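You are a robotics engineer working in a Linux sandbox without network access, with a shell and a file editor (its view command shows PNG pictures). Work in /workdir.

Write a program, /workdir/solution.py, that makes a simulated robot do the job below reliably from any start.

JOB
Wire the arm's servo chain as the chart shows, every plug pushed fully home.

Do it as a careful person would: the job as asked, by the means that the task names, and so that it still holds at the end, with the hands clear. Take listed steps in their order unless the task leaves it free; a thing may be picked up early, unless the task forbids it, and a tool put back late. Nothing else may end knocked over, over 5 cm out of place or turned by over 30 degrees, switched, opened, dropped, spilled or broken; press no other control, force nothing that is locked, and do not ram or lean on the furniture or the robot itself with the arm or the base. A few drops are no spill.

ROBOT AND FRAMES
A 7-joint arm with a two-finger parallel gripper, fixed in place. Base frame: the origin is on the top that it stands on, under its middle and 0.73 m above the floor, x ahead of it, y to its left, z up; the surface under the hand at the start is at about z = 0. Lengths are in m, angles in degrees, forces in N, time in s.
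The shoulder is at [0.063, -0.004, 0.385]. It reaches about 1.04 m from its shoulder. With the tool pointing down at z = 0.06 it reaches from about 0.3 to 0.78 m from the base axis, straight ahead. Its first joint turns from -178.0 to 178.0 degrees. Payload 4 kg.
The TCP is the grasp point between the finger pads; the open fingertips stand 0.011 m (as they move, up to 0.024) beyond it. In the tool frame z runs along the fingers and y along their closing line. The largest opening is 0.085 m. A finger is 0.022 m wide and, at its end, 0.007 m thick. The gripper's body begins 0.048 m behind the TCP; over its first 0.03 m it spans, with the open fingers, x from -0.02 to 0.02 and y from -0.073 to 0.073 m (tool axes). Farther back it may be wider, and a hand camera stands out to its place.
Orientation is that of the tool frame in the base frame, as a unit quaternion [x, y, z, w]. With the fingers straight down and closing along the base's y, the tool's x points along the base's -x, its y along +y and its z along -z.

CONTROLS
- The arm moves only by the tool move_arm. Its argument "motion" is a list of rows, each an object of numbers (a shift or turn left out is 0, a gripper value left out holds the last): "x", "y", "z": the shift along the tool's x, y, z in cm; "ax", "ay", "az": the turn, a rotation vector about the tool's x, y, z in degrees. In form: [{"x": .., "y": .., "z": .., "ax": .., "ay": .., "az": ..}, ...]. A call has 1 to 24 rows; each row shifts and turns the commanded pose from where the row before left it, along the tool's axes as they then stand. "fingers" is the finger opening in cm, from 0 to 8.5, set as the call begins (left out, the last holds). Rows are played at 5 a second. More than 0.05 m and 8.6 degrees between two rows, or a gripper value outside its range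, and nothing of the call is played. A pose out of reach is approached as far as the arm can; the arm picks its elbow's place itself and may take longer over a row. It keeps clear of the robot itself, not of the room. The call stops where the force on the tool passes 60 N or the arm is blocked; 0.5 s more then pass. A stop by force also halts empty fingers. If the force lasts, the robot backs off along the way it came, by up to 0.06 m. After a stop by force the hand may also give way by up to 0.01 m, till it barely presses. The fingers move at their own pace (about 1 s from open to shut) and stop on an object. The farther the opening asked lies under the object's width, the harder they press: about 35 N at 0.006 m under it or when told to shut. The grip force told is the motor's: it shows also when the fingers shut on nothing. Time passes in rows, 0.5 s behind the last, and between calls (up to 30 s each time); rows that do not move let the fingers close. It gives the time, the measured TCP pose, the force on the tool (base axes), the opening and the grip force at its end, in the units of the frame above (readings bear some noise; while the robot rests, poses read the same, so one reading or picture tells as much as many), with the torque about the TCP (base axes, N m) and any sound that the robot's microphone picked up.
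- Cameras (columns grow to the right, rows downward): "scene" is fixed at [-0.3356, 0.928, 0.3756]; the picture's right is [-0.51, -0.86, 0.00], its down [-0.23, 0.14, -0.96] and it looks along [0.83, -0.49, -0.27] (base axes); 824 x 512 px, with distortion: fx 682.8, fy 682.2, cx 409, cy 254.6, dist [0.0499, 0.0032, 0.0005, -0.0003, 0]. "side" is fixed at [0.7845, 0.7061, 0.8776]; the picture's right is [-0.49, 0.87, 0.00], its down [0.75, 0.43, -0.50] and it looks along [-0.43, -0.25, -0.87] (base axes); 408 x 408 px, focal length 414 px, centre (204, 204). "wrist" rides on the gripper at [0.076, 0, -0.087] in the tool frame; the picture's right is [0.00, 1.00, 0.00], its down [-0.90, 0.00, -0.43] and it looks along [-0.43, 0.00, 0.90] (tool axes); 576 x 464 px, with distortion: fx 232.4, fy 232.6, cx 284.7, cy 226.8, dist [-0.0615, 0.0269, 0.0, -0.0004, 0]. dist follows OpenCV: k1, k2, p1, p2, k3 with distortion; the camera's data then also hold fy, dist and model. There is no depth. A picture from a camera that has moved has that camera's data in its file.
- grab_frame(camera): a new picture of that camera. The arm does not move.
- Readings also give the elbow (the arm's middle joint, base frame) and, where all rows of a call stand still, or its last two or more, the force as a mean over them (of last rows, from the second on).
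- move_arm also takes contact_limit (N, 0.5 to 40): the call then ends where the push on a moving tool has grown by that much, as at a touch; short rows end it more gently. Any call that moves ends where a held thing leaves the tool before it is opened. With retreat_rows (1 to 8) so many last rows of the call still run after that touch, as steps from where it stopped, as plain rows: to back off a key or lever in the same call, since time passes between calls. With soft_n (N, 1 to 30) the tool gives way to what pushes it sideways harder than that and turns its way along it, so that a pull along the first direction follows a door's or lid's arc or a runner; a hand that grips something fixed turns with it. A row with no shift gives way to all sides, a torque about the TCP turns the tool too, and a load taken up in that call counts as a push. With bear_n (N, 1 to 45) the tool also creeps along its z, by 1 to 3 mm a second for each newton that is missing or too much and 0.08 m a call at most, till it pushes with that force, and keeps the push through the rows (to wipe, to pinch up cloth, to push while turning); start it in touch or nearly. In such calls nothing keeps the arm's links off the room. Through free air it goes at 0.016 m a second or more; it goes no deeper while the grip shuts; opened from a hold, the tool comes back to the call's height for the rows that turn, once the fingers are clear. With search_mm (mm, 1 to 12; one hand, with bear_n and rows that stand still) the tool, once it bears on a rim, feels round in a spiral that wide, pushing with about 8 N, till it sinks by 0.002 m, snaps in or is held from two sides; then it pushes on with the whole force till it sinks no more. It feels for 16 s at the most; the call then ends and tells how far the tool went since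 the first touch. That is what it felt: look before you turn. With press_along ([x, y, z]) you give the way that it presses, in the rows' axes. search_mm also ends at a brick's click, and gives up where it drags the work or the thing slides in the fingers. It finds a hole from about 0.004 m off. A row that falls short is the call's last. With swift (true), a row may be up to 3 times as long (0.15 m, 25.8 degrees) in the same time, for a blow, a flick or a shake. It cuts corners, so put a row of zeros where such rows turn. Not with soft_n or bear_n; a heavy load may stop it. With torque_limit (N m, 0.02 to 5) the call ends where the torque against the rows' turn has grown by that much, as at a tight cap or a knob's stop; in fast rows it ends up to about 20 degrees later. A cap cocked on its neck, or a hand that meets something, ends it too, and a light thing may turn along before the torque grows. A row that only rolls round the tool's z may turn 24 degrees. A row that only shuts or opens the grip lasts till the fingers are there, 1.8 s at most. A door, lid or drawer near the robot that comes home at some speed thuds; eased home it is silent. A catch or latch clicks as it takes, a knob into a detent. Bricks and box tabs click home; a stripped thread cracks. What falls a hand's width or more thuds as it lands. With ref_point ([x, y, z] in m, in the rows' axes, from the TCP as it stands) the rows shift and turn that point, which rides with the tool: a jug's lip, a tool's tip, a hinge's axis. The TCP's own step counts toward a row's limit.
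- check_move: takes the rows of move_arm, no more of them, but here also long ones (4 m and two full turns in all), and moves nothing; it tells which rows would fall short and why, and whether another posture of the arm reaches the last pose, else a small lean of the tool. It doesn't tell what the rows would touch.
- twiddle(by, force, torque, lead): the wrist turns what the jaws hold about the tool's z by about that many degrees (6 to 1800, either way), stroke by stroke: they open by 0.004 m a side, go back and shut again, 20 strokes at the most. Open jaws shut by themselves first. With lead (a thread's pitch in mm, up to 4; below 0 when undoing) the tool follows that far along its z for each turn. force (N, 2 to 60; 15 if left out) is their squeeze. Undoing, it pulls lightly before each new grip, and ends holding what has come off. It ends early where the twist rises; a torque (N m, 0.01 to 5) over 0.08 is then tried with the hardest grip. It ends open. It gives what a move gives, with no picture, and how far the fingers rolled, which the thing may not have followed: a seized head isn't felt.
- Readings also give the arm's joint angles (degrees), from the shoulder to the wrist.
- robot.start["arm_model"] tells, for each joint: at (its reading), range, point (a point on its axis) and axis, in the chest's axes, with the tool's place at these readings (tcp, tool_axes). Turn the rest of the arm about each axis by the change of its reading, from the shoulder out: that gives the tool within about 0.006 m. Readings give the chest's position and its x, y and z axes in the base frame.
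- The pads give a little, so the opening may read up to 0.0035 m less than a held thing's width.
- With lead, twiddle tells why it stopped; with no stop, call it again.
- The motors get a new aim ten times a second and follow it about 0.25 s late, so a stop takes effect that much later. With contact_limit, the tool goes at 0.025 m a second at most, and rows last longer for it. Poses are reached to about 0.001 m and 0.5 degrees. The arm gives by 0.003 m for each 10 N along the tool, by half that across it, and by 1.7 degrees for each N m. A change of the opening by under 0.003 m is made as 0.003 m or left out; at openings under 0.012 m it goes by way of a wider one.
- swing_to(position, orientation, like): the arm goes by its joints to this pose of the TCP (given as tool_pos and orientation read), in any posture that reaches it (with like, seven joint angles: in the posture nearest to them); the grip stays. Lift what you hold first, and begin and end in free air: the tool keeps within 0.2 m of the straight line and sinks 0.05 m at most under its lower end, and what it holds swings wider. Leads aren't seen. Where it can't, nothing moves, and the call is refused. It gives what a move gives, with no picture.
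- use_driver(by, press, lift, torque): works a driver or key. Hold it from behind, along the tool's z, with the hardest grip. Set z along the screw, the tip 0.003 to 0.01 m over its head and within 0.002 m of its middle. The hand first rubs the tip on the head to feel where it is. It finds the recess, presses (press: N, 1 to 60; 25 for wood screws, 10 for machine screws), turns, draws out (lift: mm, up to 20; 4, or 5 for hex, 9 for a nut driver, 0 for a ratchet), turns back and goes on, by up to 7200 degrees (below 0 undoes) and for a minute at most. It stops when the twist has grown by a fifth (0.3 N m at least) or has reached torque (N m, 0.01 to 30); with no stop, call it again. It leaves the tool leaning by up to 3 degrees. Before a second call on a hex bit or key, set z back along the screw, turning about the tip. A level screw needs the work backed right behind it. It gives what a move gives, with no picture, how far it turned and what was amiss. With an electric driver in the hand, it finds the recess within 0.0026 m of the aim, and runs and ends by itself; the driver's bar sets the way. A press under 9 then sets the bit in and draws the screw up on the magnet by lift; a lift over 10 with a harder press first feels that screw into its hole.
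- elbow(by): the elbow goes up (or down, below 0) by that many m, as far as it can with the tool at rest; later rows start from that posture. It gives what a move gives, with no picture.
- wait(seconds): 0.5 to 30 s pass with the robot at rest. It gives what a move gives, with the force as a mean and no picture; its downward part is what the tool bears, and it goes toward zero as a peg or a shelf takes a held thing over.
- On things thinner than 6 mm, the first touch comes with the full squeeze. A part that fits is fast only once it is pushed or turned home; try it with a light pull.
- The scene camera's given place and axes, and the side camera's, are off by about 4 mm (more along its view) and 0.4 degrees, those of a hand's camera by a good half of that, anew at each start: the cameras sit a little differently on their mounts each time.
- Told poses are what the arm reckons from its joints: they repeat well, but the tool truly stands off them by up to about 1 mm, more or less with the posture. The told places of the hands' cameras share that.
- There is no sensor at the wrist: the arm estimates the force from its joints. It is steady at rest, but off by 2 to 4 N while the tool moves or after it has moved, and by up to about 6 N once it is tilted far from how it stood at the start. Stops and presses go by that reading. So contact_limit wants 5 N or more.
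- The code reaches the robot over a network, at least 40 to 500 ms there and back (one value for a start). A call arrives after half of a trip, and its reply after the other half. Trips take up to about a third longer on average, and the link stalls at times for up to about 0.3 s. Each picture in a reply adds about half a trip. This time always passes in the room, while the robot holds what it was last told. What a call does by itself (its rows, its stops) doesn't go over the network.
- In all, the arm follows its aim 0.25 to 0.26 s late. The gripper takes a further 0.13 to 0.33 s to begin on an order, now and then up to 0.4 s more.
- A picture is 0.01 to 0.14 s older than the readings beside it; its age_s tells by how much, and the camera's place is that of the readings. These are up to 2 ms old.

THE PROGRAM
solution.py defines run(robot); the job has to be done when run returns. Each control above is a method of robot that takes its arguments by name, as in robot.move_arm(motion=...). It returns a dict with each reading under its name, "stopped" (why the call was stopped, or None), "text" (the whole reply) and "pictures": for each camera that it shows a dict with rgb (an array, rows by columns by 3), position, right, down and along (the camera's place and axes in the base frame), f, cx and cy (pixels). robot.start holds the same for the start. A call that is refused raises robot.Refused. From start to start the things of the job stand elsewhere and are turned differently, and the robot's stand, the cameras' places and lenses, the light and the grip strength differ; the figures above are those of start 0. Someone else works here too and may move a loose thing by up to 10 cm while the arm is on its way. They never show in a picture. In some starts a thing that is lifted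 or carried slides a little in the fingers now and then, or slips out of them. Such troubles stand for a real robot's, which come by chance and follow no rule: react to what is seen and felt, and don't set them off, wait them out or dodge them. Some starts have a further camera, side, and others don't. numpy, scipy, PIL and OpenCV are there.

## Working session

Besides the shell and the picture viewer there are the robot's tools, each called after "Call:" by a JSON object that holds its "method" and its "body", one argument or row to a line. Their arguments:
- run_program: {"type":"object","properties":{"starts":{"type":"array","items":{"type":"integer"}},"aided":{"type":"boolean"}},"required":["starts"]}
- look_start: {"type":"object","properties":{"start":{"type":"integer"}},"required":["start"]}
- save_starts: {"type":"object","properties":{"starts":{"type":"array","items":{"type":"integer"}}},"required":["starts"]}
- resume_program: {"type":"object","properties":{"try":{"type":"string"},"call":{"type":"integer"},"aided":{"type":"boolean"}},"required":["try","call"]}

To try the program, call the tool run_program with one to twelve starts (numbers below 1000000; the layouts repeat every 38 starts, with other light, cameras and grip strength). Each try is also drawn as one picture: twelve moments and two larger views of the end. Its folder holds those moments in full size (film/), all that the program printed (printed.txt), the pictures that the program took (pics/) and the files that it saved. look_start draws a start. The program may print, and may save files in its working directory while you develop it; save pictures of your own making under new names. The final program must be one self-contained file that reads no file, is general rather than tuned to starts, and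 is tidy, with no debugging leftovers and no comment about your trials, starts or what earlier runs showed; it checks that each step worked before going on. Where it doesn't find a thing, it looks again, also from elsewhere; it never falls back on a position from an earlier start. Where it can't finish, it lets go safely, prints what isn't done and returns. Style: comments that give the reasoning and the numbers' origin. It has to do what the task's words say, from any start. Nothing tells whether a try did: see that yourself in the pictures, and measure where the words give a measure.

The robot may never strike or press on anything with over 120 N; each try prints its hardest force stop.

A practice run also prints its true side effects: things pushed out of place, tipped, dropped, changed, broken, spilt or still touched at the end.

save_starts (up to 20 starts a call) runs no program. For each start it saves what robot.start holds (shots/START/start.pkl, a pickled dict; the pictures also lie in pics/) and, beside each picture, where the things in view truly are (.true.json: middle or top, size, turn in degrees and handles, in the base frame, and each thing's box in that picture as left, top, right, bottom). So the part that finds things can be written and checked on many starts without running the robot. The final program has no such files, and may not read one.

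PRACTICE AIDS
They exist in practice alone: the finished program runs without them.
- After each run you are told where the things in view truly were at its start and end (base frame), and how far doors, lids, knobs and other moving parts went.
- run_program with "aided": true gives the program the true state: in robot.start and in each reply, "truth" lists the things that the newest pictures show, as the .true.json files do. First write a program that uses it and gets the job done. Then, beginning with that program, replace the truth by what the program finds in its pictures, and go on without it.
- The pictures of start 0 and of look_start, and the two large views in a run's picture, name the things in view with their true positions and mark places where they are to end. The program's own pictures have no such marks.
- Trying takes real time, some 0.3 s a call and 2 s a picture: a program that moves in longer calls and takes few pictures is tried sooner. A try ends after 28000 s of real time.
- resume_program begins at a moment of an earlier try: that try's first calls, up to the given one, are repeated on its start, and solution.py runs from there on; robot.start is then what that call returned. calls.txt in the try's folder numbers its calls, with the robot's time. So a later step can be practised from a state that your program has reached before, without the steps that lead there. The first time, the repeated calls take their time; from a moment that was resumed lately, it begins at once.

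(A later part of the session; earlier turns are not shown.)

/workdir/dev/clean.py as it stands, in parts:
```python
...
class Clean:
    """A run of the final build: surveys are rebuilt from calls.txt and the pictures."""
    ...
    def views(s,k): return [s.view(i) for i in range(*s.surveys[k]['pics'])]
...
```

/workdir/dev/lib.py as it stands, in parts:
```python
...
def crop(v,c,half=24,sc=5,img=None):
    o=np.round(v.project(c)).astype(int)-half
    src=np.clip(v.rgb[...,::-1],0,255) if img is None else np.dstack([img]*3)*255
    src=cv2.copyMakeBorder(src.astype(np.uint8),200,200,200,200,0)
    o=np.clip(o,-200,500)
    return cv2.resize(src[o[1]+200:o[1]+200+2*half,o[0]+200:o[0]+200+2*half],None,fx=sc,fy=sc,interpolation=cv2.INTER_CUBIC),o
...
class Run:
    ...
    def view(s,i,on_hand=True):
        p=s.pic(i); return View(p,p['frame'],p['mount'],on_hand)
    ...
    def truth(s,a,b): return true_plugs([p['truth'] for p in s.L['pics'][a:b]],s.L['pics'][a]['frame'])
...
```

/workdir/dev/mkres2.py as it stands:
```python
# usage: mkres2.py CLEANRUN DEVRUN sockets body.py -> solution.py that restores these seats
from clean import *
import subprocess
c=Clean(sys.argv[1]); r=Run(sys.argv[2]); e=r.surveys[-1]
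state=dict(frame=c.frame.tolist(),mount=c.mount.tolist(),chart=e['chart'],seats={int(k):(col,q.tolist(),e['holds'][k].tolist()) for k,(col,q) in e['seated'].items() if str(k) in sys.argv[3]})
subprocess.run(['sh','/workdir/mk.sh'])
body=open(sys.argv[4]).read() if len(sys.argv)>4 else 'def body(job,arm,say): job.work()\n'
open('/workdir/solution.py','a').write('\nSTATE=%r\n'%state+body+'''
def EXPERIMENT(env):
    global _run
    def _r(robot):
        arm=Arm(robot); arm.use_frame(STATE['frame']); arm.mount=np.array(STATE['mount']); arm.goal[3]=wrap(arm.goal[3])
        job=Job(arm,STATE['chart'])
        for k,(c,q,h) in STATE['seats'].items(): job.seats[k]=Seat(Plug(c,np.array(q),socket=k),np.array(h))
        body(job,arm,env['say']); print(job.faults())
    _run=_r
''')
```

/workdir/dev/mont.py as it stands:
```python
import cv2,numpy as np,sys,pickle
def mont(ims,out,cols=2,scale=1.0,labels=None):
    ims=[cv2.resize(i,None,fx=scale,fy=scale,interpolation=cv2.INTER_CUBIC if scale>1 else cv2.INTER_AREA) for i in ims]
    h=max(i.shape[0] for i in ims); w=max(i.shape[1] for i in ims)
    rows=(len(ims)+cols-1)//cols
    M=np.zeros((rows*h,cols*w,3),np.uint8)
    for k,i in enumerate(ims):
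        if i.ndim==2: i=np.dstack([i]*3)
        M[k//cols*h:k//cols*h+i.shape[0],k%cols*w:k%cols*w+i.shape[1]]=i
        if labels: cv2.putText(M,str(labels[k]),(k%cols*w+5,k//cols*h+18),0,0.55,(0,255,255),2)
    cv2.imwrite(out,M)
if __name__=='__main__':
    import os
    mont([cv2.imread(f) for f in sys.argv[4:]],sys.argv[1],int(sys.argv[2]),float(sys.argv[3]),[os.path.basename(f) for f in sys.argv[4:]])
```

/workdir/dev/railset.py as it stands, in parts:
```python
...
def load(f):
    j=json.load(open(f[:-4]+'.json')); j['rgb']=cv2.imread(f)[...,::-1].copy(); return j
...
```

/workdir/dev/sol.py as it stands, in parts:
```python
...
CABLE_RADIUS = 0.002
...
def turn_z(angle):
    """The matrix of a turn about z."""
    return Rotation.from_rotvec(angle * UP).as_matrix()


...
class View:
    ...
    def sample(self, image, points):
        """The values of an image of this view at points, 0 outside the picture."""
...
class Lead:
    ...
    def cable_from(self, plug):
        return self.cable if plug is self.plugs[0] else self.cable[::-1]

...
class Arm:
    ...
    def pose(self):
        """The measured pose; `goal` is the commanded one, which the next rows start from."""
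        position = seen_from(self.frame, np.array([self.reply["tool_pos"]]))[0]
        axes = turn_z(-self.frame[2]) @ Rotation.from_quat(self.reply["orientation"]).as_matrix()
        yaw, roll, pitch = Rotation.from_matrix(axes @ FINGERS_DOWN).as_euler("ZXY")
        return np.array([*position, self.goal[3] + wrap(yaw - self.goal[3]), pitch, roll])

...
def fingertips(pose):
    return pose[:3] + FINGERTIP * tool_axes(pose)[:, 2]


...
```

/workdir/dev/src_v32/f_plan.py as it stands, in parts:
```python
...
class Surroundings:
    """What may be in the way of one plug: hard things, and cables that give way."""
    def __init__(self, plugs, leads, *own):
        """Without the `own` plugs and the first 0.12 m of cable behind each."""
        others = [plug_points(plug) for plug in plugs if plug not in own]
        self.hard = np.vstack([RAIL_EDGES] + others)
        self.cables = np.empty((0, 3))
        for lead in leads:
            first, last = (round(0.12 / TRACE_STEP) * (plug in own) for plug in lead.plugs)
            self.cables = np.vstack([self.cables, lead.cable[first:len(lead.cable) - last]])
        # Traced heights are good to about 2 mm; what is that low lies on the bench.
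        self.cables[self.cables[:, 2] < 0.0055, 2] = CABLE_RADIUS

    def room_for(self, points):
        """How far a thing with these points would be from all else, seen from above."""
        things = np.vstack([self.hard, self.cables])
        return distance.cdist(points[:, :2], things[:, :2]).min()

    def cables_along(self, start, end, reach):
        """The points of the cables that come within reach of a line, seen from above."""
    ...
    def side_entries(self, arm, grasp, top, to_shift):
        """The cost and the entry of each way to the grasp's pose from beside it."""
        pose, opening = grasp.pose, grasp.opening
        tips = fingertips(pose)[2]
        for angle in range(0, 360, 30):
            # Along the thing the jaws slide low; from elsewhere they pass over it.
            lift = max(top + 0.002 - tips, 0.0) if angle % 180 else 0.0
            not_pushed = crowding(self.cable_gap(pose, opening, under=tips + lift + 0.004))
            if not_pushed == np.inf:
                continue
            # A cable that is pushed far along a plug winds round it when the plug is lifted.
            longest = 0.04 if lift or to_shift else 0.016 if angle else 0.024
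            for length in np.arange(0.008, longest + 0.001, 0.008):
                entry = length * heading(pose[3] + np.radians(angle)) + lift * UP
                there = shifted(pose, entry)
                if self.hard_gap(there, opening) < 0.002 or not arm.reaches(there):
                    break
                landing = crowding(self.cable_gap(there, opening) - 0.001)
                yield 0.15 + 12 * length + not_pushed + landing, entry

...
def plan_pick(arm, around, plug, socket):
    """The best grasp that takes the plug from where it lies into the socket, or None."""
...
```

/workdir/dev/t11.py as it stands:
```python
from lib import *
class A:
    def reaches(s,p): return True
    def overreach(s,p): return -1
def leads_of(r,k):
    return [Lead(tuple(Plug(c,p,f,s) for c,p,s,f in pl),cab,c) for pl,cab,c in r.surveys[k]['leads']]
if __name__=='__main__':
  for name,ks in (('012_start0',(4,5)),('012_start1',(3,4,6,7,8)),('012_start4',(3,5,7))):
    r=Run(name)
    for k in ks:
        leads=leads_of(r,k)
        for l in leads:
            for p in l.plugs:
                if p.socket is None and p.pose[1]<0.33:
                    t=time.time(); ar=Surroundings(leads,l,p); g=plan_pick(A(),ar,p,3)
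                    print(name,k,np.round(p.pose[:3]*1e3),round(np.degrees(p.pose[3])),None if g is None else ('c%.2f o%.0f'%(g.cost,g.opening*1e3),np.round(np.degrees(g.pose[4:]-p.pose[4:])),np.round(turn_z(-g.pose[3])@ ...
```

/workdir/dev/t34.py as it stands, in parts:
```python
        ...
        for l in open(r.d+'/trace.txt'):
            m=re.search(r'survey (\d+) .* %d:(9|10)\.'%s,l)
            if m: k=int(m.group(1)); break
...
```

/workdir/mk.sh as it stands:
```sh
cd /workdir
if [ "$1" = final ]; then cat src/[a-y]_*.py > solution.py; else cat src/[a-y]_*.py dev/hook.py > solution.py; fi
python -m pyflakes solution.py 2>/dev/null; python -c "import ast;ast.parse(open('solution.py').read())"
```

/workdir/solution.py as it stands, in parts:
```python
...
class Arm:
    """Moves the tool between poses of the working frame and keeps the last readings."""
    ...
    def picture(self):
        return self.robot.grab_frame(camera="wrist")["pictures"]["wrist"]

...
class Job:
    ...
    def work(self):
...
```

```bash
cd /workdir/dev; cat lib.py; cat body_pull.py; cat t60.py; cat top.py
```

```text
import glob,sys,pickle,time,json
sys.path.insert(0,'/workdir/dev')
from mont import mont
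_src=''.join(open(f).read() for f in sorted(glob.glob('/workdir/src/[a-y]_*.py')))
open('/workdir/dev/sol.py','w').write(_src)
import sol
from sol import *
def true_plugs(truths,frame):
    out={}
    for t in truths:
        if not t: continue
        for th in (t if isinstance(t,list) else t['things']):
            if th['name'] in('bus plug','power plug'):
                c=seen_from(frame,np.array([th['centre']]))[0]; yaw=wrap(np.radians(th['yaw']-90)-frame[2])
                c=c+heading(yaw)*(0.0025 if th['name']=='bus plug' else 0.001)
                out[tuple(th['centre'])]=('white' if th['name']=='bus plug' else 'red',c,yaw,th['tilt'],th['size'],th['foot_top_z'])
    return list(out.values())
def draw_plug(im,v,pose,col=(0,0,255),sc=1,off=(0,0)):
    p=Plug('white',pose); c=grid([-1,1],[-1,1],[-1,1])
    px=((v.project(pose[:3]+(c*BODY_HALF)@p.axes.T)-off+0.5)*sc-0.5)
    if np.abs(px).max()>5000: return
    for i,j in itertools.combinations(range(8),2):
        if np.abs(c[i]-c[j]).sum()==2: cv2.line(im,tuple((px[i]*16).astype(int)),tuple((px[j]*16).astype(int)),col,1,cv2.LINE_AA,4)
def crop(v,c,half=24,sc=5,img=None):
    o=np.round(v.project(c)).astype(int)-half
    src=np.clip(v.rgb[...,::-1],0,255) if img is None else np.dstack([img]*3)*255
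    src=cv2.copyMakeBorder(src.astype(np.uint8),200,200,200,200,0)
    o=np.clip(o,-200,500)
    return cv2.resize(src[o[1]+200:o[1]+200+2*half,o[0]+200:o[0]+200+2*half],None,fx=sc,fy=sc,interpolation=cv2.INTER_CUBIC),o
import os
class Run:
    def __init__(s,name):
        s.d=f'/workdir/runs/{name}'; s.L=pickle.load(open(s.d+'/log.pkl','rb'))
        s.files=[f for f in sorted(glob.glob(s.d+'/pics/*_wrist.png'),key=lambda f:int(os.path.basename(f).split('_')[0])) if not os.path.basename(f).startswith('000')]
        at=[np.array(json.load(open(f[:-3]+'json'))['position']) for f in s.files]; keep=[]; i=0
        for p in s.L['pics']:
            while i<len(at)-1 and np.abs(at[i]-p['position']).max()>3e-4: i+=1
            keep.append(s.files[min(i,len(at)-1)]); i+=1
        s.files=keep
        s.surveys=[e for e in s.L['ev'] if e['kind']=='survey']
    def pic(s,i): return dict(s.L['pics'][i],rgb=cv2.imread(s.files[i])[...,::-1].copy())
    def view(s,i,on_hand=True):
        p=s.pic(i); return View(p,p['frame'],p['mount'],on_hand)
    def views(s,k): return [s.view(i) for i in range(*s.surveys[k]['pics'])]
    def truth(s,a,b): return true_plugs([p['truth'] for p in s.L['pics'][a:b]],s.L['pics'][a]['frame'])
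    def drawn(s,k,which=2,lines=True):
        v=s.views(k)[which]; im=v.rgb[...,::-1].astype(np.uint8).copy()
        cols=[(0,255,255),(255,0,0),(255,0,255),(0,140,255),(255,255,0),(0,255,0)]
        for (pl,cab,c),col in zip(s.surveys[k]['leads'] if lines else [],cols):
            for q in v.project(cab[::2]):
                if abs(q).max()<2000: cv2.circle(im,tuple(np.round(q).astype(int)),1,col,-1)
        return im
def body(job,arm,say):
    # wire two leads wrongly on purpose, then let the program mend it
    job.survey()
    ends=[(l,e) for l,e in job.open_ends() if l.plugs[0].colour=='white']
    byp={tuple(sorted(s for _,s in e)):(l,e) for l,e in ends}
    l,e=byp[(8,9)]; p=[p for p,s in e if s==9][0]; job.plug_in(l,p,9); job.survey()
    l=max((l for l in job.leads if not l.sockets),key=lambda l:sum(p.pose[1] for p in l.plugs))
    p=max(l.plugs,key=lambda p:p.pose[1]); job.plug_in(l,p,8)
    job.work()
from clean import *
from t11 import leads_of
jobs=[(n,k) for n,ks in (('033_start191',(0,4,8)),('033_start126',(3,6)),('033_start132',(2,6)),('030_start128',(0,5)),('033_start167',(0,7)),('030_start122',(4,8)),('033_start134',(5,9)),('029_start115',(14,22)),('030_start143',(6,))) for k in ks]
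cnt=[0]; o=sol.plug_at
def pa(*a): cnt[0]+=1; return o(*a)
sol.plug_at=pa
for n,k in jobs[int(sys.argv[1])::2]:
    r=Run(n); s=r.surveys[k]; vs=r.views(k)[:5]; old=leads_of(r,k); new=[]; extra=0; t=time.time(); cnt[0]=0
    for col,c in(('white',4),('red',1)):
        seated=[Plug(cc,q,socket=so) for so,(cc,q) in s['seated'].items() if cc==col]
        pl,leads=find_leads(Evidence(vs,col),seated,leads_of(r,k-1) if k else [],c); new+=leads; extra+=len(pl)-2*len(leads)
    print(n,k,'n%d'%len(new),'same',sum(any(l.lies_like(m) for m in old) for l in new),'extra',extra,'seeds',cnt[0],'%.0fs'%(time.time()-t),[round(l.cost) for l in new],flush=True)
from lib import *
# python top.py RUN k1 k2 ... : full-bench top views of surveys (rail at the bottom, y grows to the left)
def top(r,k,px=0.0009,z=0.01,lines=True):
    vs=r.views(k)[:5]
    xs=np.arange(0.36,-0.02,-px); ys=np.arange(0.66,-0.10,-px)
    P=plane((0,0,z),(0,1,0),(1,0,0),ys,xs)
    best=np.full(P.shape[:2],9.); im=np.zeros(P.shape[:2]+(3,),np.float32)
    for v in vs:
        d=np.linalg.norm(P[...,:2]-(v.position[:2]-(0.05,0)),axis=-1)+9*(v.sample(v.clear,P)<0.99)
        m=d<best; im[m]=v.sample(v.rgb,P)[m]; best[m]=d[m]
    im=np.ascontiguousarray(np.clip(im[...,::-1],0,255).astype(np.uint8))
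    cols=[(0,255,255),(255,0,0),(255,0,255),(0,140,255),(255,255,0),(0,255,0)]
    for (pl,cab,c),col in zip(r.surveys[k]['leads'] if lines else [],cols):
        for q in cab[::2]: cv2.circle(im,(int((0.66-q[1])/px),int((0.36-q[0])/px)),1,col,-1)
    cv2.putText(im,'s%d'%k,(5,20),0,0.6,(0,255,255),2)
    return im
if __name__=='__main__':
    ims=[];r=None
    for a in sys.argv[1:]:
        if 'start' in a: r=Run(a)
        else: ims.append(top(r,int(a),px=0.0012))
    if len(ims)%2: ims.append(ims[0]*0)
    cv2.imwrite('/workdir/m.png',np.vstack([np.hstack(ims[i:i+2]) for i in range(0,len(ims),2)]))
```

```bash
cd /workdir/dev; cat > t61.py <<'E'
from clean import *
r=Clean('043_start186')
ims=[]
for k,c in ((0,(0.20,0.50,0.004)),(8,(0.12,0.40,0.004)),(9,(0.13,0.40,0.004)),(10,(0.11,0.38,0.01)),(11,(0.11,0.38,0.01))):
    vs=r.views(k)[:5]
    row=[]
    order=np.argsort([np.linalg.norm(v.position[:2]-c[:2])+9*(v.sample(v.clear,np.array([c]))[0]<0.99) for v in vs])
    for i in order[:3]:
        im,o=crop(vs[i],np.array(c),half=56,sc=3.4); cv2.putText(im,'s%d'%k,(5,20),0,0.6,(0,255,255),2); row.append(im)
    ims.append(np.vstack(row))
cv2.imwrite('/workdir/m.png',np.hstack(ims))
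E
python t61.py
```

```text
(no output)
```

View /workdir/m.png

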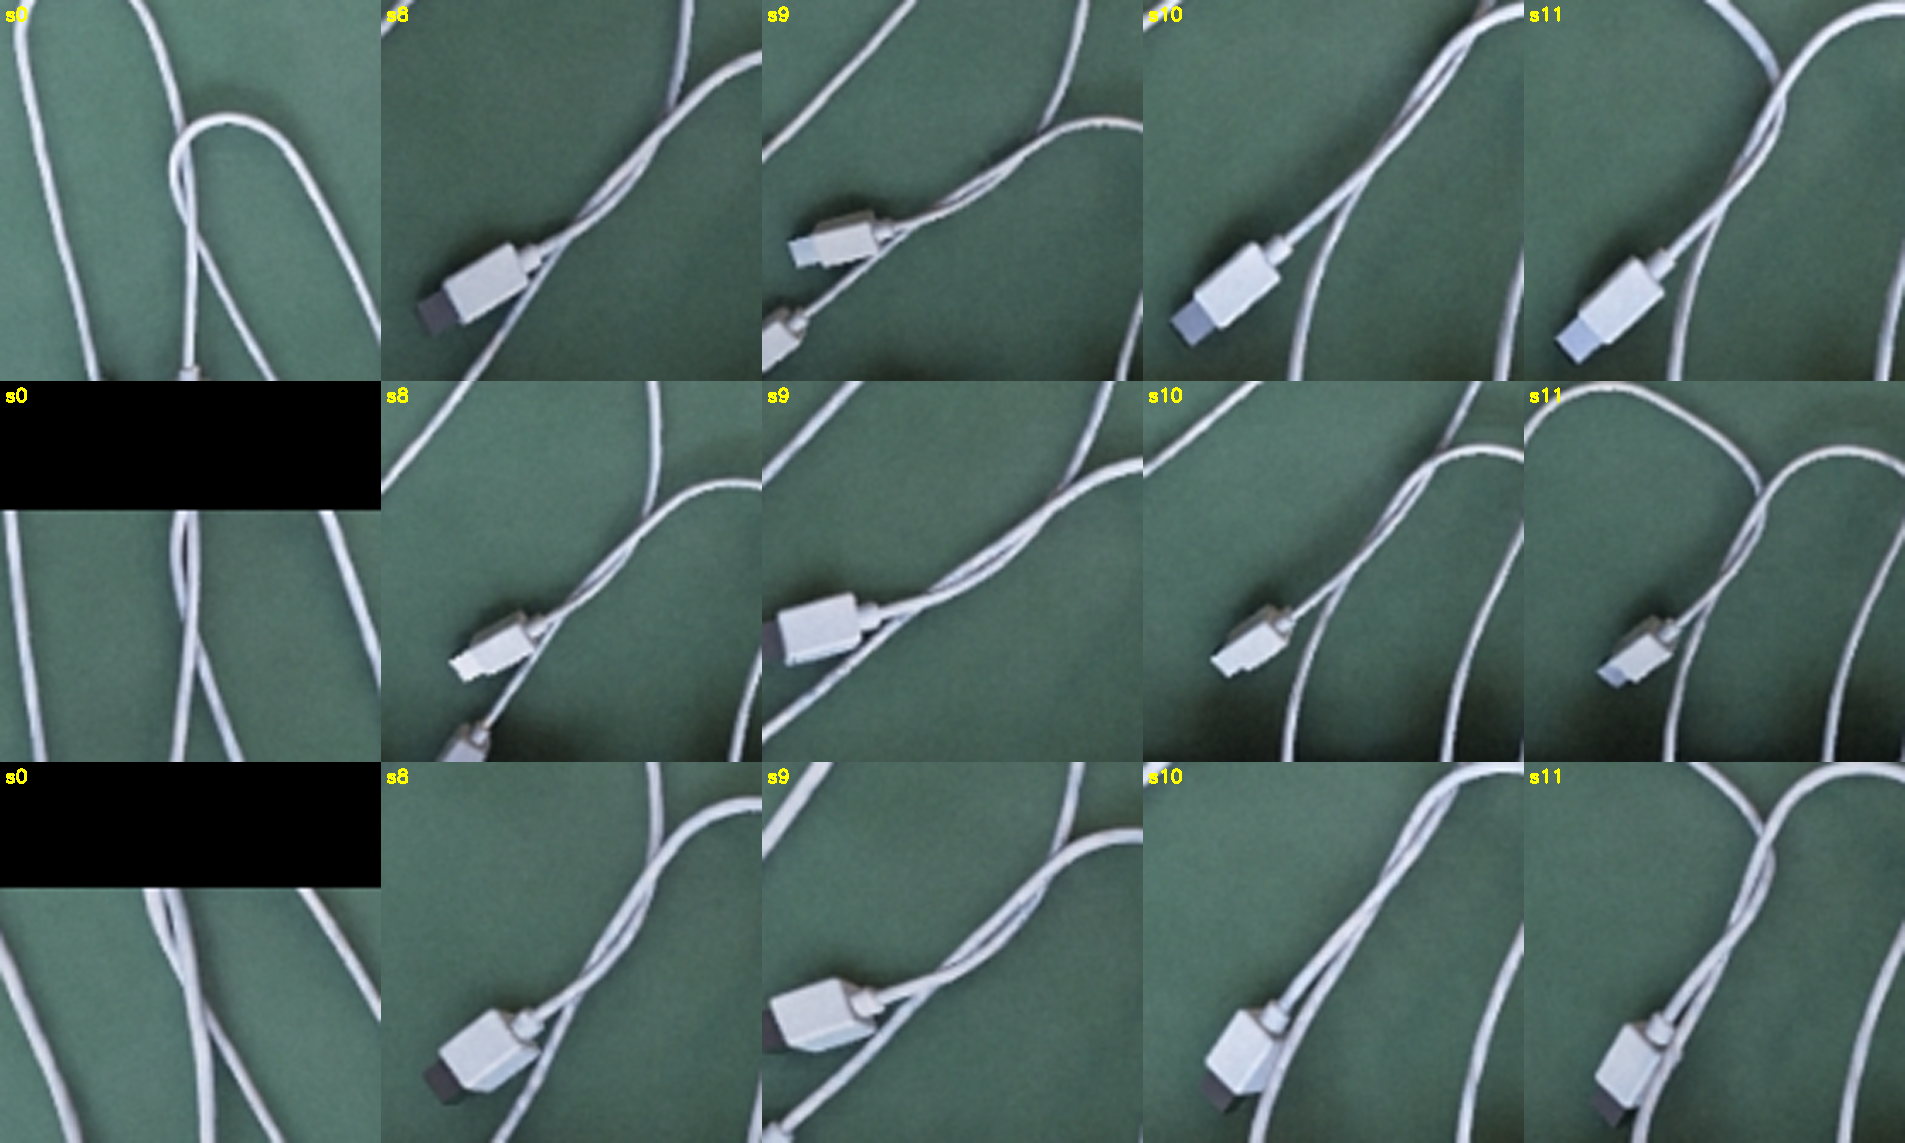

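```bash
cd /workdir/dev; cat > b_few.py <<'E'
def body(job,arm,say):
    job.disturbed=lambda: []
    job.PATIENCE=4
    om=Arm.grip
    def g(self,o):
        r=om(self,o); say(' grip%.0f->%.1f'%(o*1e3,self.opening*1e3))
        if o==0: self.picture()
        return r
    Arm.grip=g
    job.work()
E
python mkres2.py 043_start186 033_start132 012345679 b_few.py; tail -c 900 ../solution.py; ls ../runs/033_start132
```

```text
999999999998, 0.042, 0.0, 0.0, 0.0], [0.01966899143882272, 0.22999999999999998, 0.0632, 0.0, 0.10471975511965978, 0.0]), 7: ('white', [0.013, 0.39999999999999997, 0.042, 0.0, 0.0, 0.0], [0.016426017743011966, 0.39999999999999997, 0.0633, 0.0, 0.0, 0.0])}}
def body(job,arm,say):
    job.disturbed=lambda: []
    job.PATIENCE=4
    om=Arm.grip
    def g(self,o):
        r=om(self,o); say(' grip%.0f->%.1f'%(o*1e3,self.opening*1e3))
        if o==0: self.picture()
        return r
    Arm.grip=g
    job.work()

def EXPERIMENT(env):
    global _run
    def _r(robot):
        arm=Arm(robot); arm.use_frame(STATE['frame']); arm.mount=np.array(STATE['mount']); arm.goal[3]=wrap(arm.goal[3])
        job=Job(arm,STATE['chart'])
        for k,(c,q,h) in STATE['seats'].items(): job.seats[k]=Seat(Plug(c,np.array(q),socket=k),np.array(h))
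        body(job,arm,env['say']); print(job.faults())
    _run=_r
calls.txt
film
film.png
log.pkl
pics
printed.txt
solution.py
trace.txt
```

Call:
{"method": "resume_program", "body": {
  "try": "043_start186",
  "call": 296,
  "aided": true
}}

```text
start 186: the program ran to its end; ended at 1009 s after 112 calls; force stops 0; side effects: none; picture: runs/044_start186/film.png
truly, at the start (base frame, m): power lead middle [0.646, -0.036, 0.003]; power plug middle [0.545, -0.008, 0.008], turned 61.0 degrees; power plug middle [0.568, 0.035, 0.008], turned 61.0 degrees; bus lead middle [0.634, 0.195, 0.003]; bus plug middle [0.552, 0.125, 0.008], turned 118.0 degrees; bus plug middle [0.53, 0.168, 0.008], turned 118.0 degrees; bus lead middle [0.574, 0.3, 0.003]; bus plug middle [0.468, 0.281, 0.008], turned 87.0 degrees; bus plug middle [0.471, 0.329, 0.008], turned 87.0 degrees; bus lead middle [0.574, 0.467, 0.004]; bus plug middle [0.484, 0.404, 0.008], turned 112.0 degrees; bus plug middle [0.47, 0.45, 0.008], turned 113.0 degrees; bus lead middle [0.622, 0.535, 0.004]; bus plug middle [0.522, 0.516, 0.008], turned 82.0 degrees; bus plug middle [0.514, 0.552, 0.008], turned 96.0 degrees; wiring chart middle [0.22, 0.322, 0.133], turned 93.0 degrees
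truly, at the end (base frame, m): power lead middle [0.527, 0.049, 0.022]; power plug middle [0.427, 0.005, 0.042], turned 90.0 degrees; power plug middle [0.427, 0.093, 0.042], turned 89.0 degrees; bus lead middle [0.52, 0.215, 0.024]; bus plug middle [0.426, 0.127, 0.042], turned 90.0 degrees; bus plug middle [0.425, 0.303, 0.042], turned 90.0 degrees; bus lead middle [0.524, 0.269, 0.022]; bus plug middle [0.426, 0.201, 0.042], turned 90.0 degrees; bus plug middle [0.425, 0.337, 0.042], turned 90.0 degrees; bus lead middle [0.506, 0.324, 0.021]; bus plug middle [0.426, 0.235, 0.042], turned 90.0 degrees; bus plug middle [0.427, 0.406, 0.043], turned 95.0 degrees; bus lead middle [0.538, 0.436, 0.013]; bus plug middle [0.467, 0.394, 0.008], turned 61.0 degrees; bus plug middle [0.425, 0.507, 0.042], turned 90.0 degrees; target cube middle [0.381, -0.19, 0.016], turned 105.0 degrees
Looking again: the fingers did not close on the lead alone.
Looking again: the fingers did not close on the lead alone.
['3 OUT to 4 IN is not plugged in']
```

```bash
cd /workdir; cut -c1-200 runs/044_start186/trace.txt; cd dev; cat > t62.py <<'E'
from lib import *
r=Run(sys.argv[1])
for k,s in enumerate(r.surveys):
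    tr=[t for t in r.truth(*s['pics']) if t[1][0]>0.03]
    print(k,[(np.round(t[1]*1e3,1).tolist(),round(np.degrees(t[2])),t[3],t[4],t[5]) for t in tr])
    for pl,cab,c in s['leads']:
        for col,p,so,fit in pl:
            if so is None: print('   seen',np.round(p[:3]*1e3,1),np.round(np.degrees(p[3:])),round(fit,2))
ims=[]
ids=[i for i,p in enumerate(r.L['pics']) if p['position'][2]<0.262]
for i in ids:
    v=r.view(i); p=r.L['pics'][i]
    im,o=crop(v,fingertips(p['tool']) if p['position'][2]<0.16 else fingertips(p['tool'])*(1,1,0),half=90,sc=2); cv2.putText(im,'%d'%i,(5,20),0,0.6,(0,255,255),2); ims.append(im)
ims+= [ims[0]*0]*(-len(ims)%4)
cv2.imwrite('/workdir/m.png',np.vstack([np.hstack(ims[i:i+4]) for i in range(0,len(ims),4)]))
E
python t62.py 044_start186
```

```text
 720.4 survey 0 pics 0 5 cpu 23 q3=8 costs [8, 8, 8, 9, 10] [[2, 5], [3, 6], [4, 7], [9], [0, 1]] gaps 9:0.5 6:0.0 3:0.0 5:0.0 2:0.8 1:0.8 0:0.2 4:0.2 7:0.5
 720.4 next 8<-(72 413 8|-43)
 748.8  close (73.0 411.9 7.5|-45 0 0) pics 5
 757.9  !stop2
 757.9    mv (77.6 407.7 39.1|-45 6 0) at (77.6 407.7 39.1|-45 6 0) F [-0.3  2.1  0.3] w 32.3 stopped in row 4: the force on the tool changed by as much as was asked; the commanded pose now lies on th
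 759.5  grip32->32.3
 768.0 take RETRY the fingers did not close on the lead alone pics 7 7
 768.0 plug_in RETRY the fingers did not close on the lead alone pics 5 7
 781.2 survey 1 pics 7 12 cpu 17 q3=2 costs [7, 7, 8, 8, 8] [[9], [2, 5], [3, 6], [4, 7], [0, 1]] gaps 9:0.5 6:0.0 3:0.0 5:0.0 2:0.8 1:0.8 0:0.2 4:0.2 7:0.8
 781.2 next 8<-(63 392 12|-30)
 803.8  close (63.0 391.6 11.7|-32 -7 6) pics 12
 814.2  grip0->0.0
 816.0  grip32->31.7
 825.4 take RETRY the fingers did not close on the lead alone pics 14 15
 825.4 plug_in RETRY the fingers did not close on the lead alone pics 12 15
 836.9 survey 2 pics 15 20 cpu 13 q3=6 costs [7, 8, 8, 9, 9] [[9], [3, 6], [2, 5], [4, 7], [0, 1]] gaps 9:0.2 6:0.0 3:0.2 5:0.0 2:0.5 1:0.5 0:0.0 4:0.5 7:0.8
 836.9 next 8<-(46 372 8|-19)
 864.5  grip0->16.3
 864.5  take p0 r-8 o44 c0.8 w16.3
 870.0  grip48->48.0
 880.6  shifted to (66.0 389.6 188.6|-19 -0 -8)
 893.4 survey 3 pics 21 26 cpu 16 q3=-2 costs [7, 8, 8, 8, 9] [[9], [3, 6], [2, 5], [4, 7], [0, 1]] gaps 9:0.2 6:0.0 3:0.0 5:0.0 2:0.2 1:0.2 0:0.0 4:0.5 7:0.8
 893.4 next 8<-(91 394 8|-50)
 922.4  grip0->4.5
 922.4  take p0 r0 o20 c0.8 w4.5
 925.2  !stop4
 925.2    mv (137.1 386.1 29.5|-31 1 -1) at (137.1 386.1 29.5|-31 1 -1) F [-3.4  0.5  1.3] w 4.8 stopped in row 3: the force on the tool changed by as much as was asked; the commanded pose now lies on
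 926.7  grip48->48.0
 935.8  shifted to (125.4 363.0 190.1|-31 -0 0)
 948.5 survey 4 pics 27 32 cpu 17 q3=1 costs [7, 8, 8, 8, 9] [[3, 6], [2, 5], [9], [4, 7], [0, 1]] gaps 9:0.5 6:0.0 3:0.0 5:0.0 2:0.5 1:0.2 0:0.2 4:0.0 7:1.5
 948.5 next 8<-(89 396 8|-40)
 980.2  grip0->16.0
 980.2  take p0 r-8 o25 c0.9 w16.0 e-32,0,0
 984.8  grip48->47.7
 989.2  !stop3
 989.2    mv (70.0 417.5 43.1|-40 -0 -8) at (70.0 417.5 43.1|-40 -0 -8) F [ 2.2  0.3 -1.8] w 47.7 stopped in row 4: the force on the tool changed by as much as was asked; the commanded pose now lies o
 995.8  shifted to (82.5 433.1 189.3|-40 -0 -8)
1009.0 survey 5 pics 33 38 cpu 24 q3=3 costs [7, 7, 8, 13, 8] [[2, 5], [3, 6], [9], [4, 7], [0, 1]] gaps 9:1.0 6:0.0 3:0.0 5:0.0 2:0.8 1:0.5 0:0.2 4:0.2 7:2.0
0 [([73.7, 411.9, 10.0], -46, 75, [0.016, 0.015, 0.047], [-0.003, 0.023])]
   seen [ 72.5 412.6   7.5] [-43.   0.   0.] 0.9
1 [([63.1, 393.4, 9.0], -32, 82, [0.016, 0.015, 0.047], [-0.002, 0.02])]
   seen [ 62.7 391.6  12.2] [-30.  -4.   8.] 0.88
2 [([46.4, 371.9, 8.0], -18, 86, [0.016, 0.015, 0.047], [-0.001, 0.018])]
   seen [ 46.1 372.    7.5] [-19.   0.   0.] 0.85
3 [([87.8, 399.0, 8.0], -44, 86, [0.016, 0.015, 0.047], [-0.001, 0.017])]
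   seen [ 90.7 393.9   7.5] [-50.   0.   0.] 0.81
4 [([88.9, 397.1, 8.0], -39, 88, [0.016, 0.015, 0.047], [0.0, 0.016])]
   seen [ 88.8 396.4   7.5] [-40.   0.   0.] 0.85
5 [([54.2, 388.5, 8.0], -29, 87, [0.016, 0.015, 0.047], [-0.001, 0.017])]
   seen [ 54.  386.7  11.9] [-25.   3.   8.] 0.83
```

View /workdir/m.png

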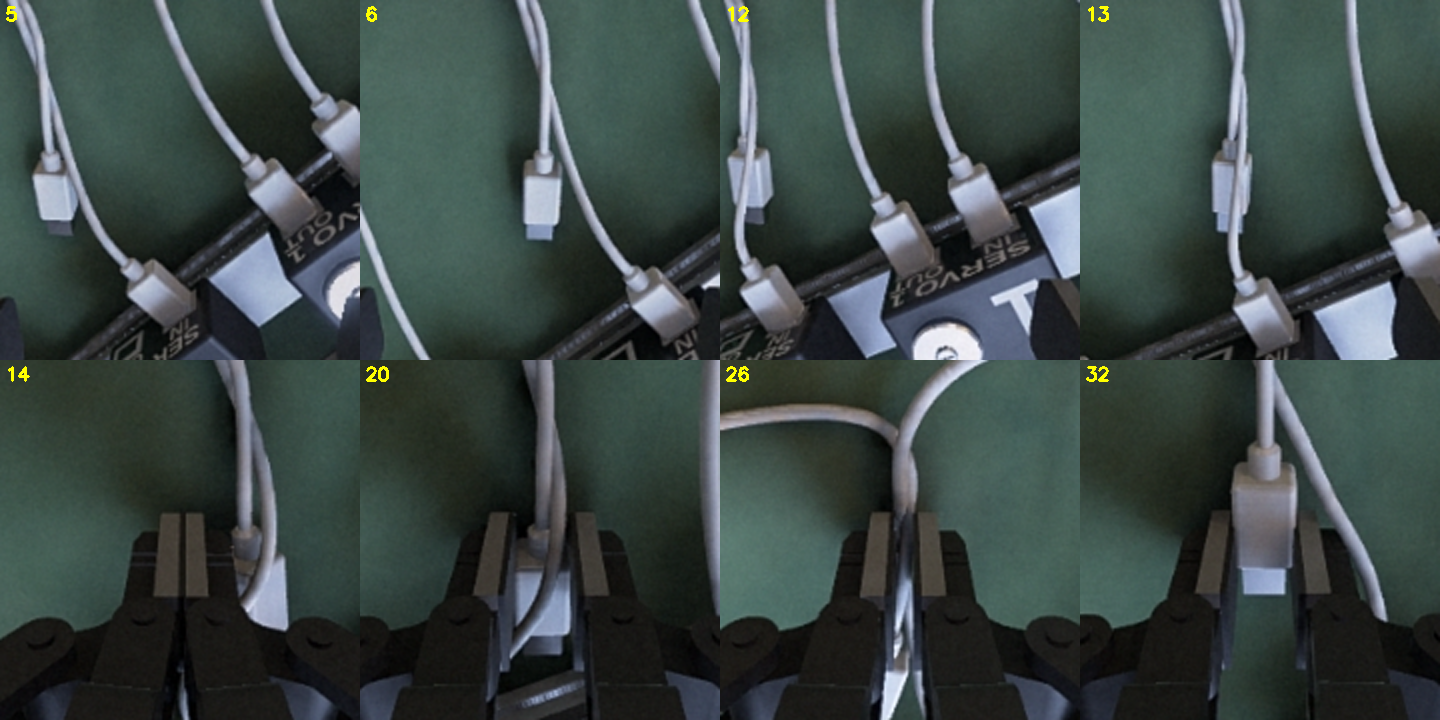

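```bash
cd /workdir/dev; sed -n 1,40p t11.py; ls ../runs/*/log.pkl | wc -l; ls ../runs/*/log.pkl | sed 's/.*runs.//; s/.log.pkl//' | tr '\n' ' '; cat ../shots/../runs/033_start132/trace.txt | head -30
```

```text
from lib import *
class A:
    def reaches(s,p): return True
    def overreach(s,p): return -1
def leads_of(r,k):
    return [Lead(tuple(Plug(c,p,f,s) for c,p,s,f in pl),cab,c) for pl,cab,c in r.surveys[k]['leads']]
if __name__=='__main__':
  for name,ks in (('012_start0',(4,5)),('012_start1',(3,4,6,7,8)),('012_start4',(3,5,7))):
    r=Run(name)
    for k in ks:
        leads=leads_of(r,k)
        for l in leads:
            for p in l.plugs:
                if p.socket is None and p.pose[1]<0.33:
                    t=time.time(); ar=Surroundings(leads,l,p); g=plan_pick(A(),ar,p,3)
                    print(name,k,np.round(p.pose[:3]*1e3),round(np.degrees(p.pose[3])),None if g is None else ('c%.2f o%.0f'%(g.cost,g.opening*1e3),np.round(np.degrees(g.pose[4:]-p.pose[4:])),np.round(turn_z(-g.pose[3])@g.entry*1e3)),'%.1fs'%(time.time()-t))
131
004_start0 005_start0 006_start0 007_start0 008_start15 008_start28 008_start4 009_start0 009_start16 009_start23 009_start29 009_start3 009_start33 009_start6 009_start9 010_start0 010_start4 011_start0 011_start28 011_start4 012_start0 012_start1 012_start28 012_start4 014_start0 014_start1 014_start2 014_start3 015_start1 015_start2 015_start3 015_start5 016_start13 017_start11 017_start13 018_start10 018_start13 019_start13 020_start13 021_start10 022_start12 022_start14 022_start15 022_start16 022_start17 022_start2 022_start20 022_start21 022_start22 022_start24 022_start35 022_start8 023_start18 023_start19 023_start25 023_start26 023_start27 023_start29 023_start30 023_start31 023_start32 023_start34 023_start36 023_start7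 025_start29 026_start12 026_start15 026_start16 026_start21 026_start28 026_start29 026_start31 026_start32 026_start34 026_start6 026_start8 026_start9 027_start46 027_start53 027_start54 027_start66 027_start67 027_start69 027_start70 027_start72 028_start67 029_start114 029_start115 029_start116 029_start117 029_start118 029_start119 029_start120 029_start121 029_start123 029_start124 029_start125 029_start75 030_start122 030_start128 030_start129 030_start136 030_start143 030_start145 030_start150 030_start151 030_start152 030_start153 030_start157 030_start159 033_start126 033_start127 033_start130 033_start131 033_start132 033_start133 033_start134 033_start135 033_start137 033_start138 033_start167 033_start191 035_start149 036_start149 037_start149 038_start149 039_start149 040_start154 041_start154 042_start154 044_start186   32.5 survey 0 pics 6 11 cpu 10 q3=-7 costs [7, 7, 9, 9, 9] [] gaps 
  32.5 next 8<-(78 509 8|2)
  49.3  close (78.8 508.1 7.5|2 0 0) pics 11
  57.5  take p0 r0 o32 c-0.0 w16.0
  66.9    mv (20.6 433.8 63.1|0 0 -0) at (24.8 433.5 63.5|-0 -0 0) F [ 5.1  0.5 -2.2] w 16.0  
  68.2    mv (11.7 433.8 63.1|0 2 -0) at (20.4 433.7 63.1|0 0 0) F [10.9  1.3 -6.4] w 16.0  
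  69.5    mv (3.4 433.8 63.1|0 2 -0) at (15.7 433.6 63.2|0 0 0) F [16.2  3.3 -7.5] w 16.0  ['heard: snap']
  70.8    mv (15.7 433.8 63.1|0 -0 -0) at (15.8 433.6 63.2|0 0 0) F [-0.4 -1.3 -1. ] w 16.0  
  70.8  home
  89.0 survey 1 pics 14 19 cpu 10 q3=-4 costs [7, 7, 8, 8, 9] [[8]] gaps 8:1.0
  89.0 next 9<-(72 555 8|-35)
 105.4  close (72.3 555.0 7.5|-35 0 0) pics 19
 113.6  take p0 r0 o32 c-0.0 w16.0
 121.9    mv (21.2 501.7 62.7|0 0 -0) at (25.1 501.3 63.6|-0 -1 -0) F [ 3.7 -0.7  0.9] w 16.0  
 123.3    mv (11.6 501.7 62.7|0 2 -0) at (20.9 501.3 63.0|-0 0 0) F [11.2  0.5 -1. ] w 16.0  
 124.4    mv (3.8 501.7 62.7|0 2 0) at (15.7 501.6 63.0|0 0 -0) F [15.9  0.1 -3.3] w 16.0  ['heard: snap']
 125.8    mv (15.7 501.7 62.7|0 -0 0) at (15.7 501.5 63.0|0 0 0) F [ 2.3 -1.3  2.7] w 16.0  
 125.8  home
 144.5 survey 2 pics 22 27 cpu 11 q3=-14 costs [8, 6, 7, 9, 9] [[8, 9]] gaps 8:1.0 9:0.8
 144.5 next 6<-(87 250 8|17)
 161.2  close (87.2 249.8 7.5|17 0 0) pics 27
 169.4  take p0 r0 o26 c0.1 w16.0
 179.0    mv (21.3 332.1 62.9|-0 0 0) at (25.8 331.4 63.4|0 -1 0) F [ 7.2  0.3 -2.1] w 16.0  
 180.2    mv (14.1 332.1 62.9|0 2 0) at (22.3 331.8 62.8|0 0 0) F [11.6 -0.5 -5.8] w 16.0  
 181.3    mv (6.4 332.1 62.9|0 2 0) at (17.3 331.7 62.8|0 0 -0) F [16.1 -0.7 -7. ] w 16.0  ['heard: snap']
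 182.6    mv (17.3 332.1 62.9|0 -0 0) at (17.3 331.5 62.9|0 -0 0) F [ 1.1 -1.7 -1.6] w 16.0  
 182.6  home
 201.1 survey 3 pics 30 35 cpu 11 q3=-10 costs [7, 8, 7, 8, 8] [[6], [8, 9]] gaps 8:0.8 9:0.5 6:1.0
 201.1 next 3<-(86 212 8|42)
 217.5  close (85.6 211.9 7.5|42 0 0) pics 35
```

```bash
cd /workdir/dev; cat > t63.py <<'E'
from lib import *
import re
from t11 import leads_of
rows=[]
for d in sorted(glob.glob('/workdir/runs/*/log.pkl')):
    n=d.split('/')[-2]
    if int(n[:3])<26: continue
    L=pickle.load(open(d,'rb')); S=[e for e in L['ev'] if e['kind']=='survey']
    class R: surveys=S
    txt=open(d.replace('log.pkl','trace.txt')).read()
    for blk in re.split(r'\n(?=[ \d.]+ survey )',txt):
        m=re.search(r'survey (\d+) ',blk); q=re.search(r'next (\d+)<-\((\S+) (\S+) (\S+)\|',blk)
        if not m or not q: continue
        k=int(m[1]); pos=np.array([float(q[i]) for i in (2,3,4)])/1e3
        leads=leads_of(R,k)
        lead,plug=min(((l,p) for l in leads for p in l.plugs),key=lambda t:np.linalg.norm(t[1].pose[:3]-pos))
        others=np.vstack([l.cable for l in leads if l is not lead])
        own=lead.cable_from(plug)
        D=distance.cdist(own[:20],others); D2=distance.cdist(own[:20,:2],others[:,:2])
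        hi=others[:,2]>0.0055
        touch=(D[:,hi].min(axis=1)<0.007) if hi.any() else np.zeros(20,bool)
        ev=' '.join(re.sub(r'^[ \d.]+','',l) for l in blk.split('\n') if re.search(r' take |RETRY the|shifted|home$|UNHOOK|!stop',l) and 'plug_in RETRY the fingers' not in l and ' mv ' not in l)
        ev=re.sub(r'pics \d+ \d+|to \(.*?\)|the fingers did not close on the lead alone|\(.*?\)','',ev)
        rows.append((n,k,touch.sum(),int(np.argmax(touch)),'close' in blk and ' close (' in blk,ev))
print(len(rows))
for r in rows:
    if r[2]>=2 and r[4] or (r[4] and re.search(r' e-?\d',r[5]) and 'home' not in r[5]) or (r[4] and 'take RETRY' in r[5]): print(*r[:4],r[5][:110])
pickle.dump(rows,open('t63.pkl','wb'))
print('entries ok',sum(1 for r in rows if r[4] and re.search(r' e-?\d',r[5]) and 'home' in r[5]))
E
python t63.py
```

```text
683
026_start15 6 3 12 take p-6 r-8 o32 c0.5 w16.1 home
026_start21 9 2 4 take p-14 r4 o32 c0.0 w16.3 home
026_start29 8 1 0 take p0 r0 o32 c0.8 w15.9 e40,-0,0 !stop5 plug_in RETRY the plug slipped out of the fingers 
026_start34 7 8 12 take p12 r0 o22 c1.6 w16.1 home
026_start34 9 5 8 take RETRY  
026_start34 10 13 0 take p0 r0 o32 c0.3 w16.1 shifted 
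026_start34 12 10 0 take RETRY   shift RETRY  
026_start34 13 12 0 take p0 r0 o20 c1.1 w3.2 shifted 
026_start34 14 7 0 take p0 r0 o20 c0.9 w3.2 shifted 
026_start8 7 2 10 take p0 r0 o26 c0.5 w16.0 e0,16,12 home
026_start8 8 0 0 take p0 r0 o32 c0.7 w16.0 e40,-0,0 !stop2 plug_in RETRY the cable was caught 
027_start46 7 4 8 take p0 r0 o26 c0.5 w16.1 e8,14,12 home
027_start67 9 2 0 take p0 r0 o26 c1.3 w15.8 home
027_start72 6 3 17 take p0 r0 o26 c0.1 w16.0 home
027_start72 9 4 8 !stop2 take RETRY  
027_start72 10 4 8 take p0 r0 o26 c0.4 w16.0 e-4,7,12 home
028_start67 3 5 13 take p0 r0 o26 c0.2 w15.8 home
028_start67 6 6 12 take p0 r0 o32 c0.6 w15.8 e0,32,12 home
029_start114 8 3 15 take p0 r0 o32 c-0.0 w15.8 home
029_start114 10 3 1 take p0 r0 o32 c0.1 w15.8 home
029_start115 5 6 14 take p0 r0 o32 c0.0 w16.0 home
029_start115 11 3 13 take p0 r0 o32 c-0.0 w16.0 home
029_start115 13 4 15 take RETRY   shift RETRY  
029_start115 16 8 11 take RETRY   shift RETRY  
029_start115 21 8 11 take p0 r-8 o32 c1.5 w3.2 !stop3 shifted 
029_start115 22 10 7 take p0 r0 o32 c1.3 w3.2 !stop3pop shifted 
029_start115 24 2 10 take p0 r0 o32 c0.0 w16.0 !stop2 shifted 
029_start117 7 0 0 !stop2 take RETRY  
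029_start119 3 3 17 take p0 r0 o32 c-0.0 w16.0 home
029_start119 4 2 15 take p0 r0 o32 c-0.0 w16.0 home
029_start119 5 0 0 take p0 r0 o20 c0.9 w3.2 e-12,-21,9 shifted 
029_start119 7 4 8 take p0 r0 o32 c-0.0 w16.0 home
029_start75 9 0 0 take p0 r0 o22 c0.8 w16.5 e16,-0,0 !stop4 plug_in RETRY the plug did not go in as it was held 
029_start75 15 3 17 take p0 r0 o32 c-0.0 w16.0 home
030_start122 2 2 18 take p0 r0 o26 c0.1 w15.9 home
030_start122 7 4 8 take p0 r0 o26 c0.5 w15.9 e8,14,12 home
030_start122 9 2 18 take p0 r0 o32 c-0.0 w15.9 home
030_start128 7 4 1 take p0 r0 o32 c1.1 w16.4 home
030_start128 9 0 0 take RETRY  
030_start150 1 4 16 take p0 r0 o32 c-0.0 w16.0 home
030_start150 2 8 7 take p0 r0 o32 c0.3 w16.0 e-8,14,12 home
030_start152 10 3 1 take p0 r0 o32 c0.0 w15.9 home
033_start134 6 7 13 take p0 r0 o32 c0.0 w16.1 home
033_start135 11 2 4 take p0 r0 o32 c-0.0 w16.0 home
033_start138 11 2 1 take p0 r0 o32 c0.0 w15.9 home
033_start191 11 3 10 take p0 r0 o26 c0.1 w16.1 home
040_start154 0 16 3 take RETRY  
040_start154 2 20 0 take RETRY  
040_start154 6 2 15 take p0 r0 o20 c0.5 w3.2 shifted 
040_start154 7 3 6 take p0 r0 o32 c0.7 w16.1 home
042_start154 3 5 15 take p0 r0 o32 c-0.0 w16.1 home
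042_start154 4 3 17 !stop4 take RETRY  
042_start154 5 4 16 take p0 r0 o26 c0.8 w16.1 e-16,28,12 home
042_start154 6 5 15 take p0 r0 o32 c-0.0 w16.1 home
044_start186 0 9 6 !stop2 take RETRY  
044_start186 1 11 4 take RETRY  
entries ok 24
```

```bash
cd /workdir; python - <<'E'
p='src/f_plan.py'; s=open(p).read()
s=s.replace('''        self.cables[self.cables[:, 2] < 0.0055, 2] = CABLE_RADIUS

''','''        self.cables[self.cables[:, 2] < 0.0055, 2] = CABLE_RADIUS
        # Cables that merely cross touch for 10 to 30 mm, clasped ones for 40 mm and more.
        raised = self.cables[self.cables[:, 2] > CABLE_RADIUS]
        tails = [lead.cable_from(plug)[:20] for lead in leads for plug in lead.plugs if plug in own]
        self.clasped = any((distance.cdist(tail, raised) < 0.007).any(axis=1).sum() >= 8
                           for tail in tails)

''')
s=s.replace('''        for angle in range(0, 360, 30):
            # Along the thing''','''        # A clasped lead goes along with the cable that is pushed, unless it is between the jaws.
        for angle in range(0, 360, 180 if self.clasped else 30):
            # Along the thing''')
s=s.replace('''            longest = 0.04 if lift or to_shift else 0.016 if angle else 0.024
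''','''            longest = 0.04 if lift or to_shift or self.clasped else 0.016 if angle else 0.024
''')
open(p,'w').write(s)
E
cd dev; cat > t64.py <<'E'
from lib import *
from t11 import leads_of,A
import re
def show(g,p): return None if g is None else ('c%.2f o%.0f'%(g.cost,g.opening*1e3),np.round(np.degrees(g.pose[4:])).tolist(),np.round(turn_z(-g.pose[3])@g.entry*1e3).tolist())
for n,k,t,_,cl,ev in pickle.load(open('t63.pkl','rb')):
    if t<7: continue
    L=pickle.load(open(f'/workdir/runs/{n}/log.pkl','rb'))
    class R: surveys=[e for e in L['ev'] if e['kind']=='survey']
    txt=open(f'/workdir/runs/{n}/trace.txt').read()
    q=re.search(r'survey %d .*?next (\d+)<-\((\S+) (\S+) (\S+)\|'%k,txt,re.S); pos=np.array([float(q[i]) for i in (2,3,4)])/1e3
    leads=leads_of(R,k); plugs=[p for l in leads for p in l.plugs]
    plug=min(plugs,key=lambda p:np.linalg.norm(p.pose[:3]-pos))
    ar=Surroundings(plugs,leads,plug); c=ar.clasped
    new=plan_pick(A(),ar,plug,int(q[1])); ar.clasped=False; old=plan_pick(A(),ar,plug,int(q[1]))
    print(n,k,t,c,'old',show(old,plug),'new',show(new,plug),'|',ev[:50])
E
python t64.py
```

```text
026_start34 7 8 True old ('c1.62 o22', [12.0, 0.0], [0.0, 0.0, 0.0]) new ('c1.62 o22', [12.0, 0.0], [0.0, 0.0, 0.0]) | take p12 r0 o22 c1.6 w16.1 home
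026_start34 10 13 True old None new None | take p0 r0 o32 c0.3 w16.1 shifted 
026_start34 12 10 True old None new ('c0.89 o26', [0.0, 0.0], [-40.0, 0.0, 0.0]) | take RETRY   shift RETRY  
026_start34 13 12 True old None new None | take p0 r0 o20 c1.1 w3.2 shifted 
026_start34 14 7 False old None new None | take p0 r0 o20 c0.9 w3.2 shifted 
029_start115 14 7 False old None new None | look_closely RETRY the plug is no longer where it 
029_start115 15 7 False old None new None | look_closely RETRY the plug is no longer where it 
029_start115 16 8 True old None new None | take RETRY   shift RETRY  
029_start115 21 8 True old None new None | take p0 r-8 o32 c1.5 w3.2 !stop3 shifted 
029_start115 22 10 True old None new None | take p0 r0 o32 c1.3 w3.2 !stop3pop shifted 
030_start150 2 8 True old ('c0.34 o32', [0.0, 0.0], [-8.0, 14.0, 12.0]) new ('c0.61 o32', [0.0, 0.0], [-32.0, 0.0, 0.0]) | take p0 r0 o32 c0.3 w16.0 e-8,14,12 home
033_start134 6 7 False old ('c0.00 o32', [0.0, 0.0], [0.0, 0.0, 0.0]) new ('c0.00 o32', [0.0, 0.0], [0.0, 0.0, 0.0]) | take p0 r0 o32 c0.0 w16.1 home
040_start154 0 16 True old ('c0.91 o32', [12.0, 0.0], [0.0, 0.0, 0.0]) new ('c0.91 o32', [12.0, 0.0], [0.0, 0.0, 0.0]) | take RETRY  
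040_start154 2 20 True old ('c1.11 o32', [0.0, 0.0], [0.0, 0.0, 0.0]) new ('c1.11 o32', [0.0, 0.0], [0.0, 0.0, 0.0]) | take RETRY  
040_start154 3 9 True old None new None | take p0 r0 o20 c1.6 w3.2 UNHOOKED   shifted 
040_start154 4 11 True old None new None | take p0 r0 o32 c0.0 w16.1 UNHOOKED   shifted 
041_start154 0 19 True old None new None | take p-15 r-15 o32 c0.8 w17.3 !stop2 UNHOOKED   sh
042_start154 0 10 True old None new None | take p0 r0 o20 c1.4 w3.2 UNHOOKED   shifted 
044_start186 0 9 True old ('c0.54 o32', [0.0, 0.0], [0.0, 24.0, 12.0]) new None | !stop2 take RETRY  
044_start186 1 11 True old ('c1.05 o26', [-4.0, 8.0], [0.0, 32.0, 14.0]) new None | take RETRY  
044_start186 2 14 True old None new None | take p0 r-8 o44 c0.8 w16.3 shifted 
044_start186 4 12 True old None new ('c2.27 o22', [12.0, 0.0], [-40.0, 0.0, 0.0]) | take p0 r-8 o25 c0.9 w16.0 e-32,0,0 !stop3 shifted
```

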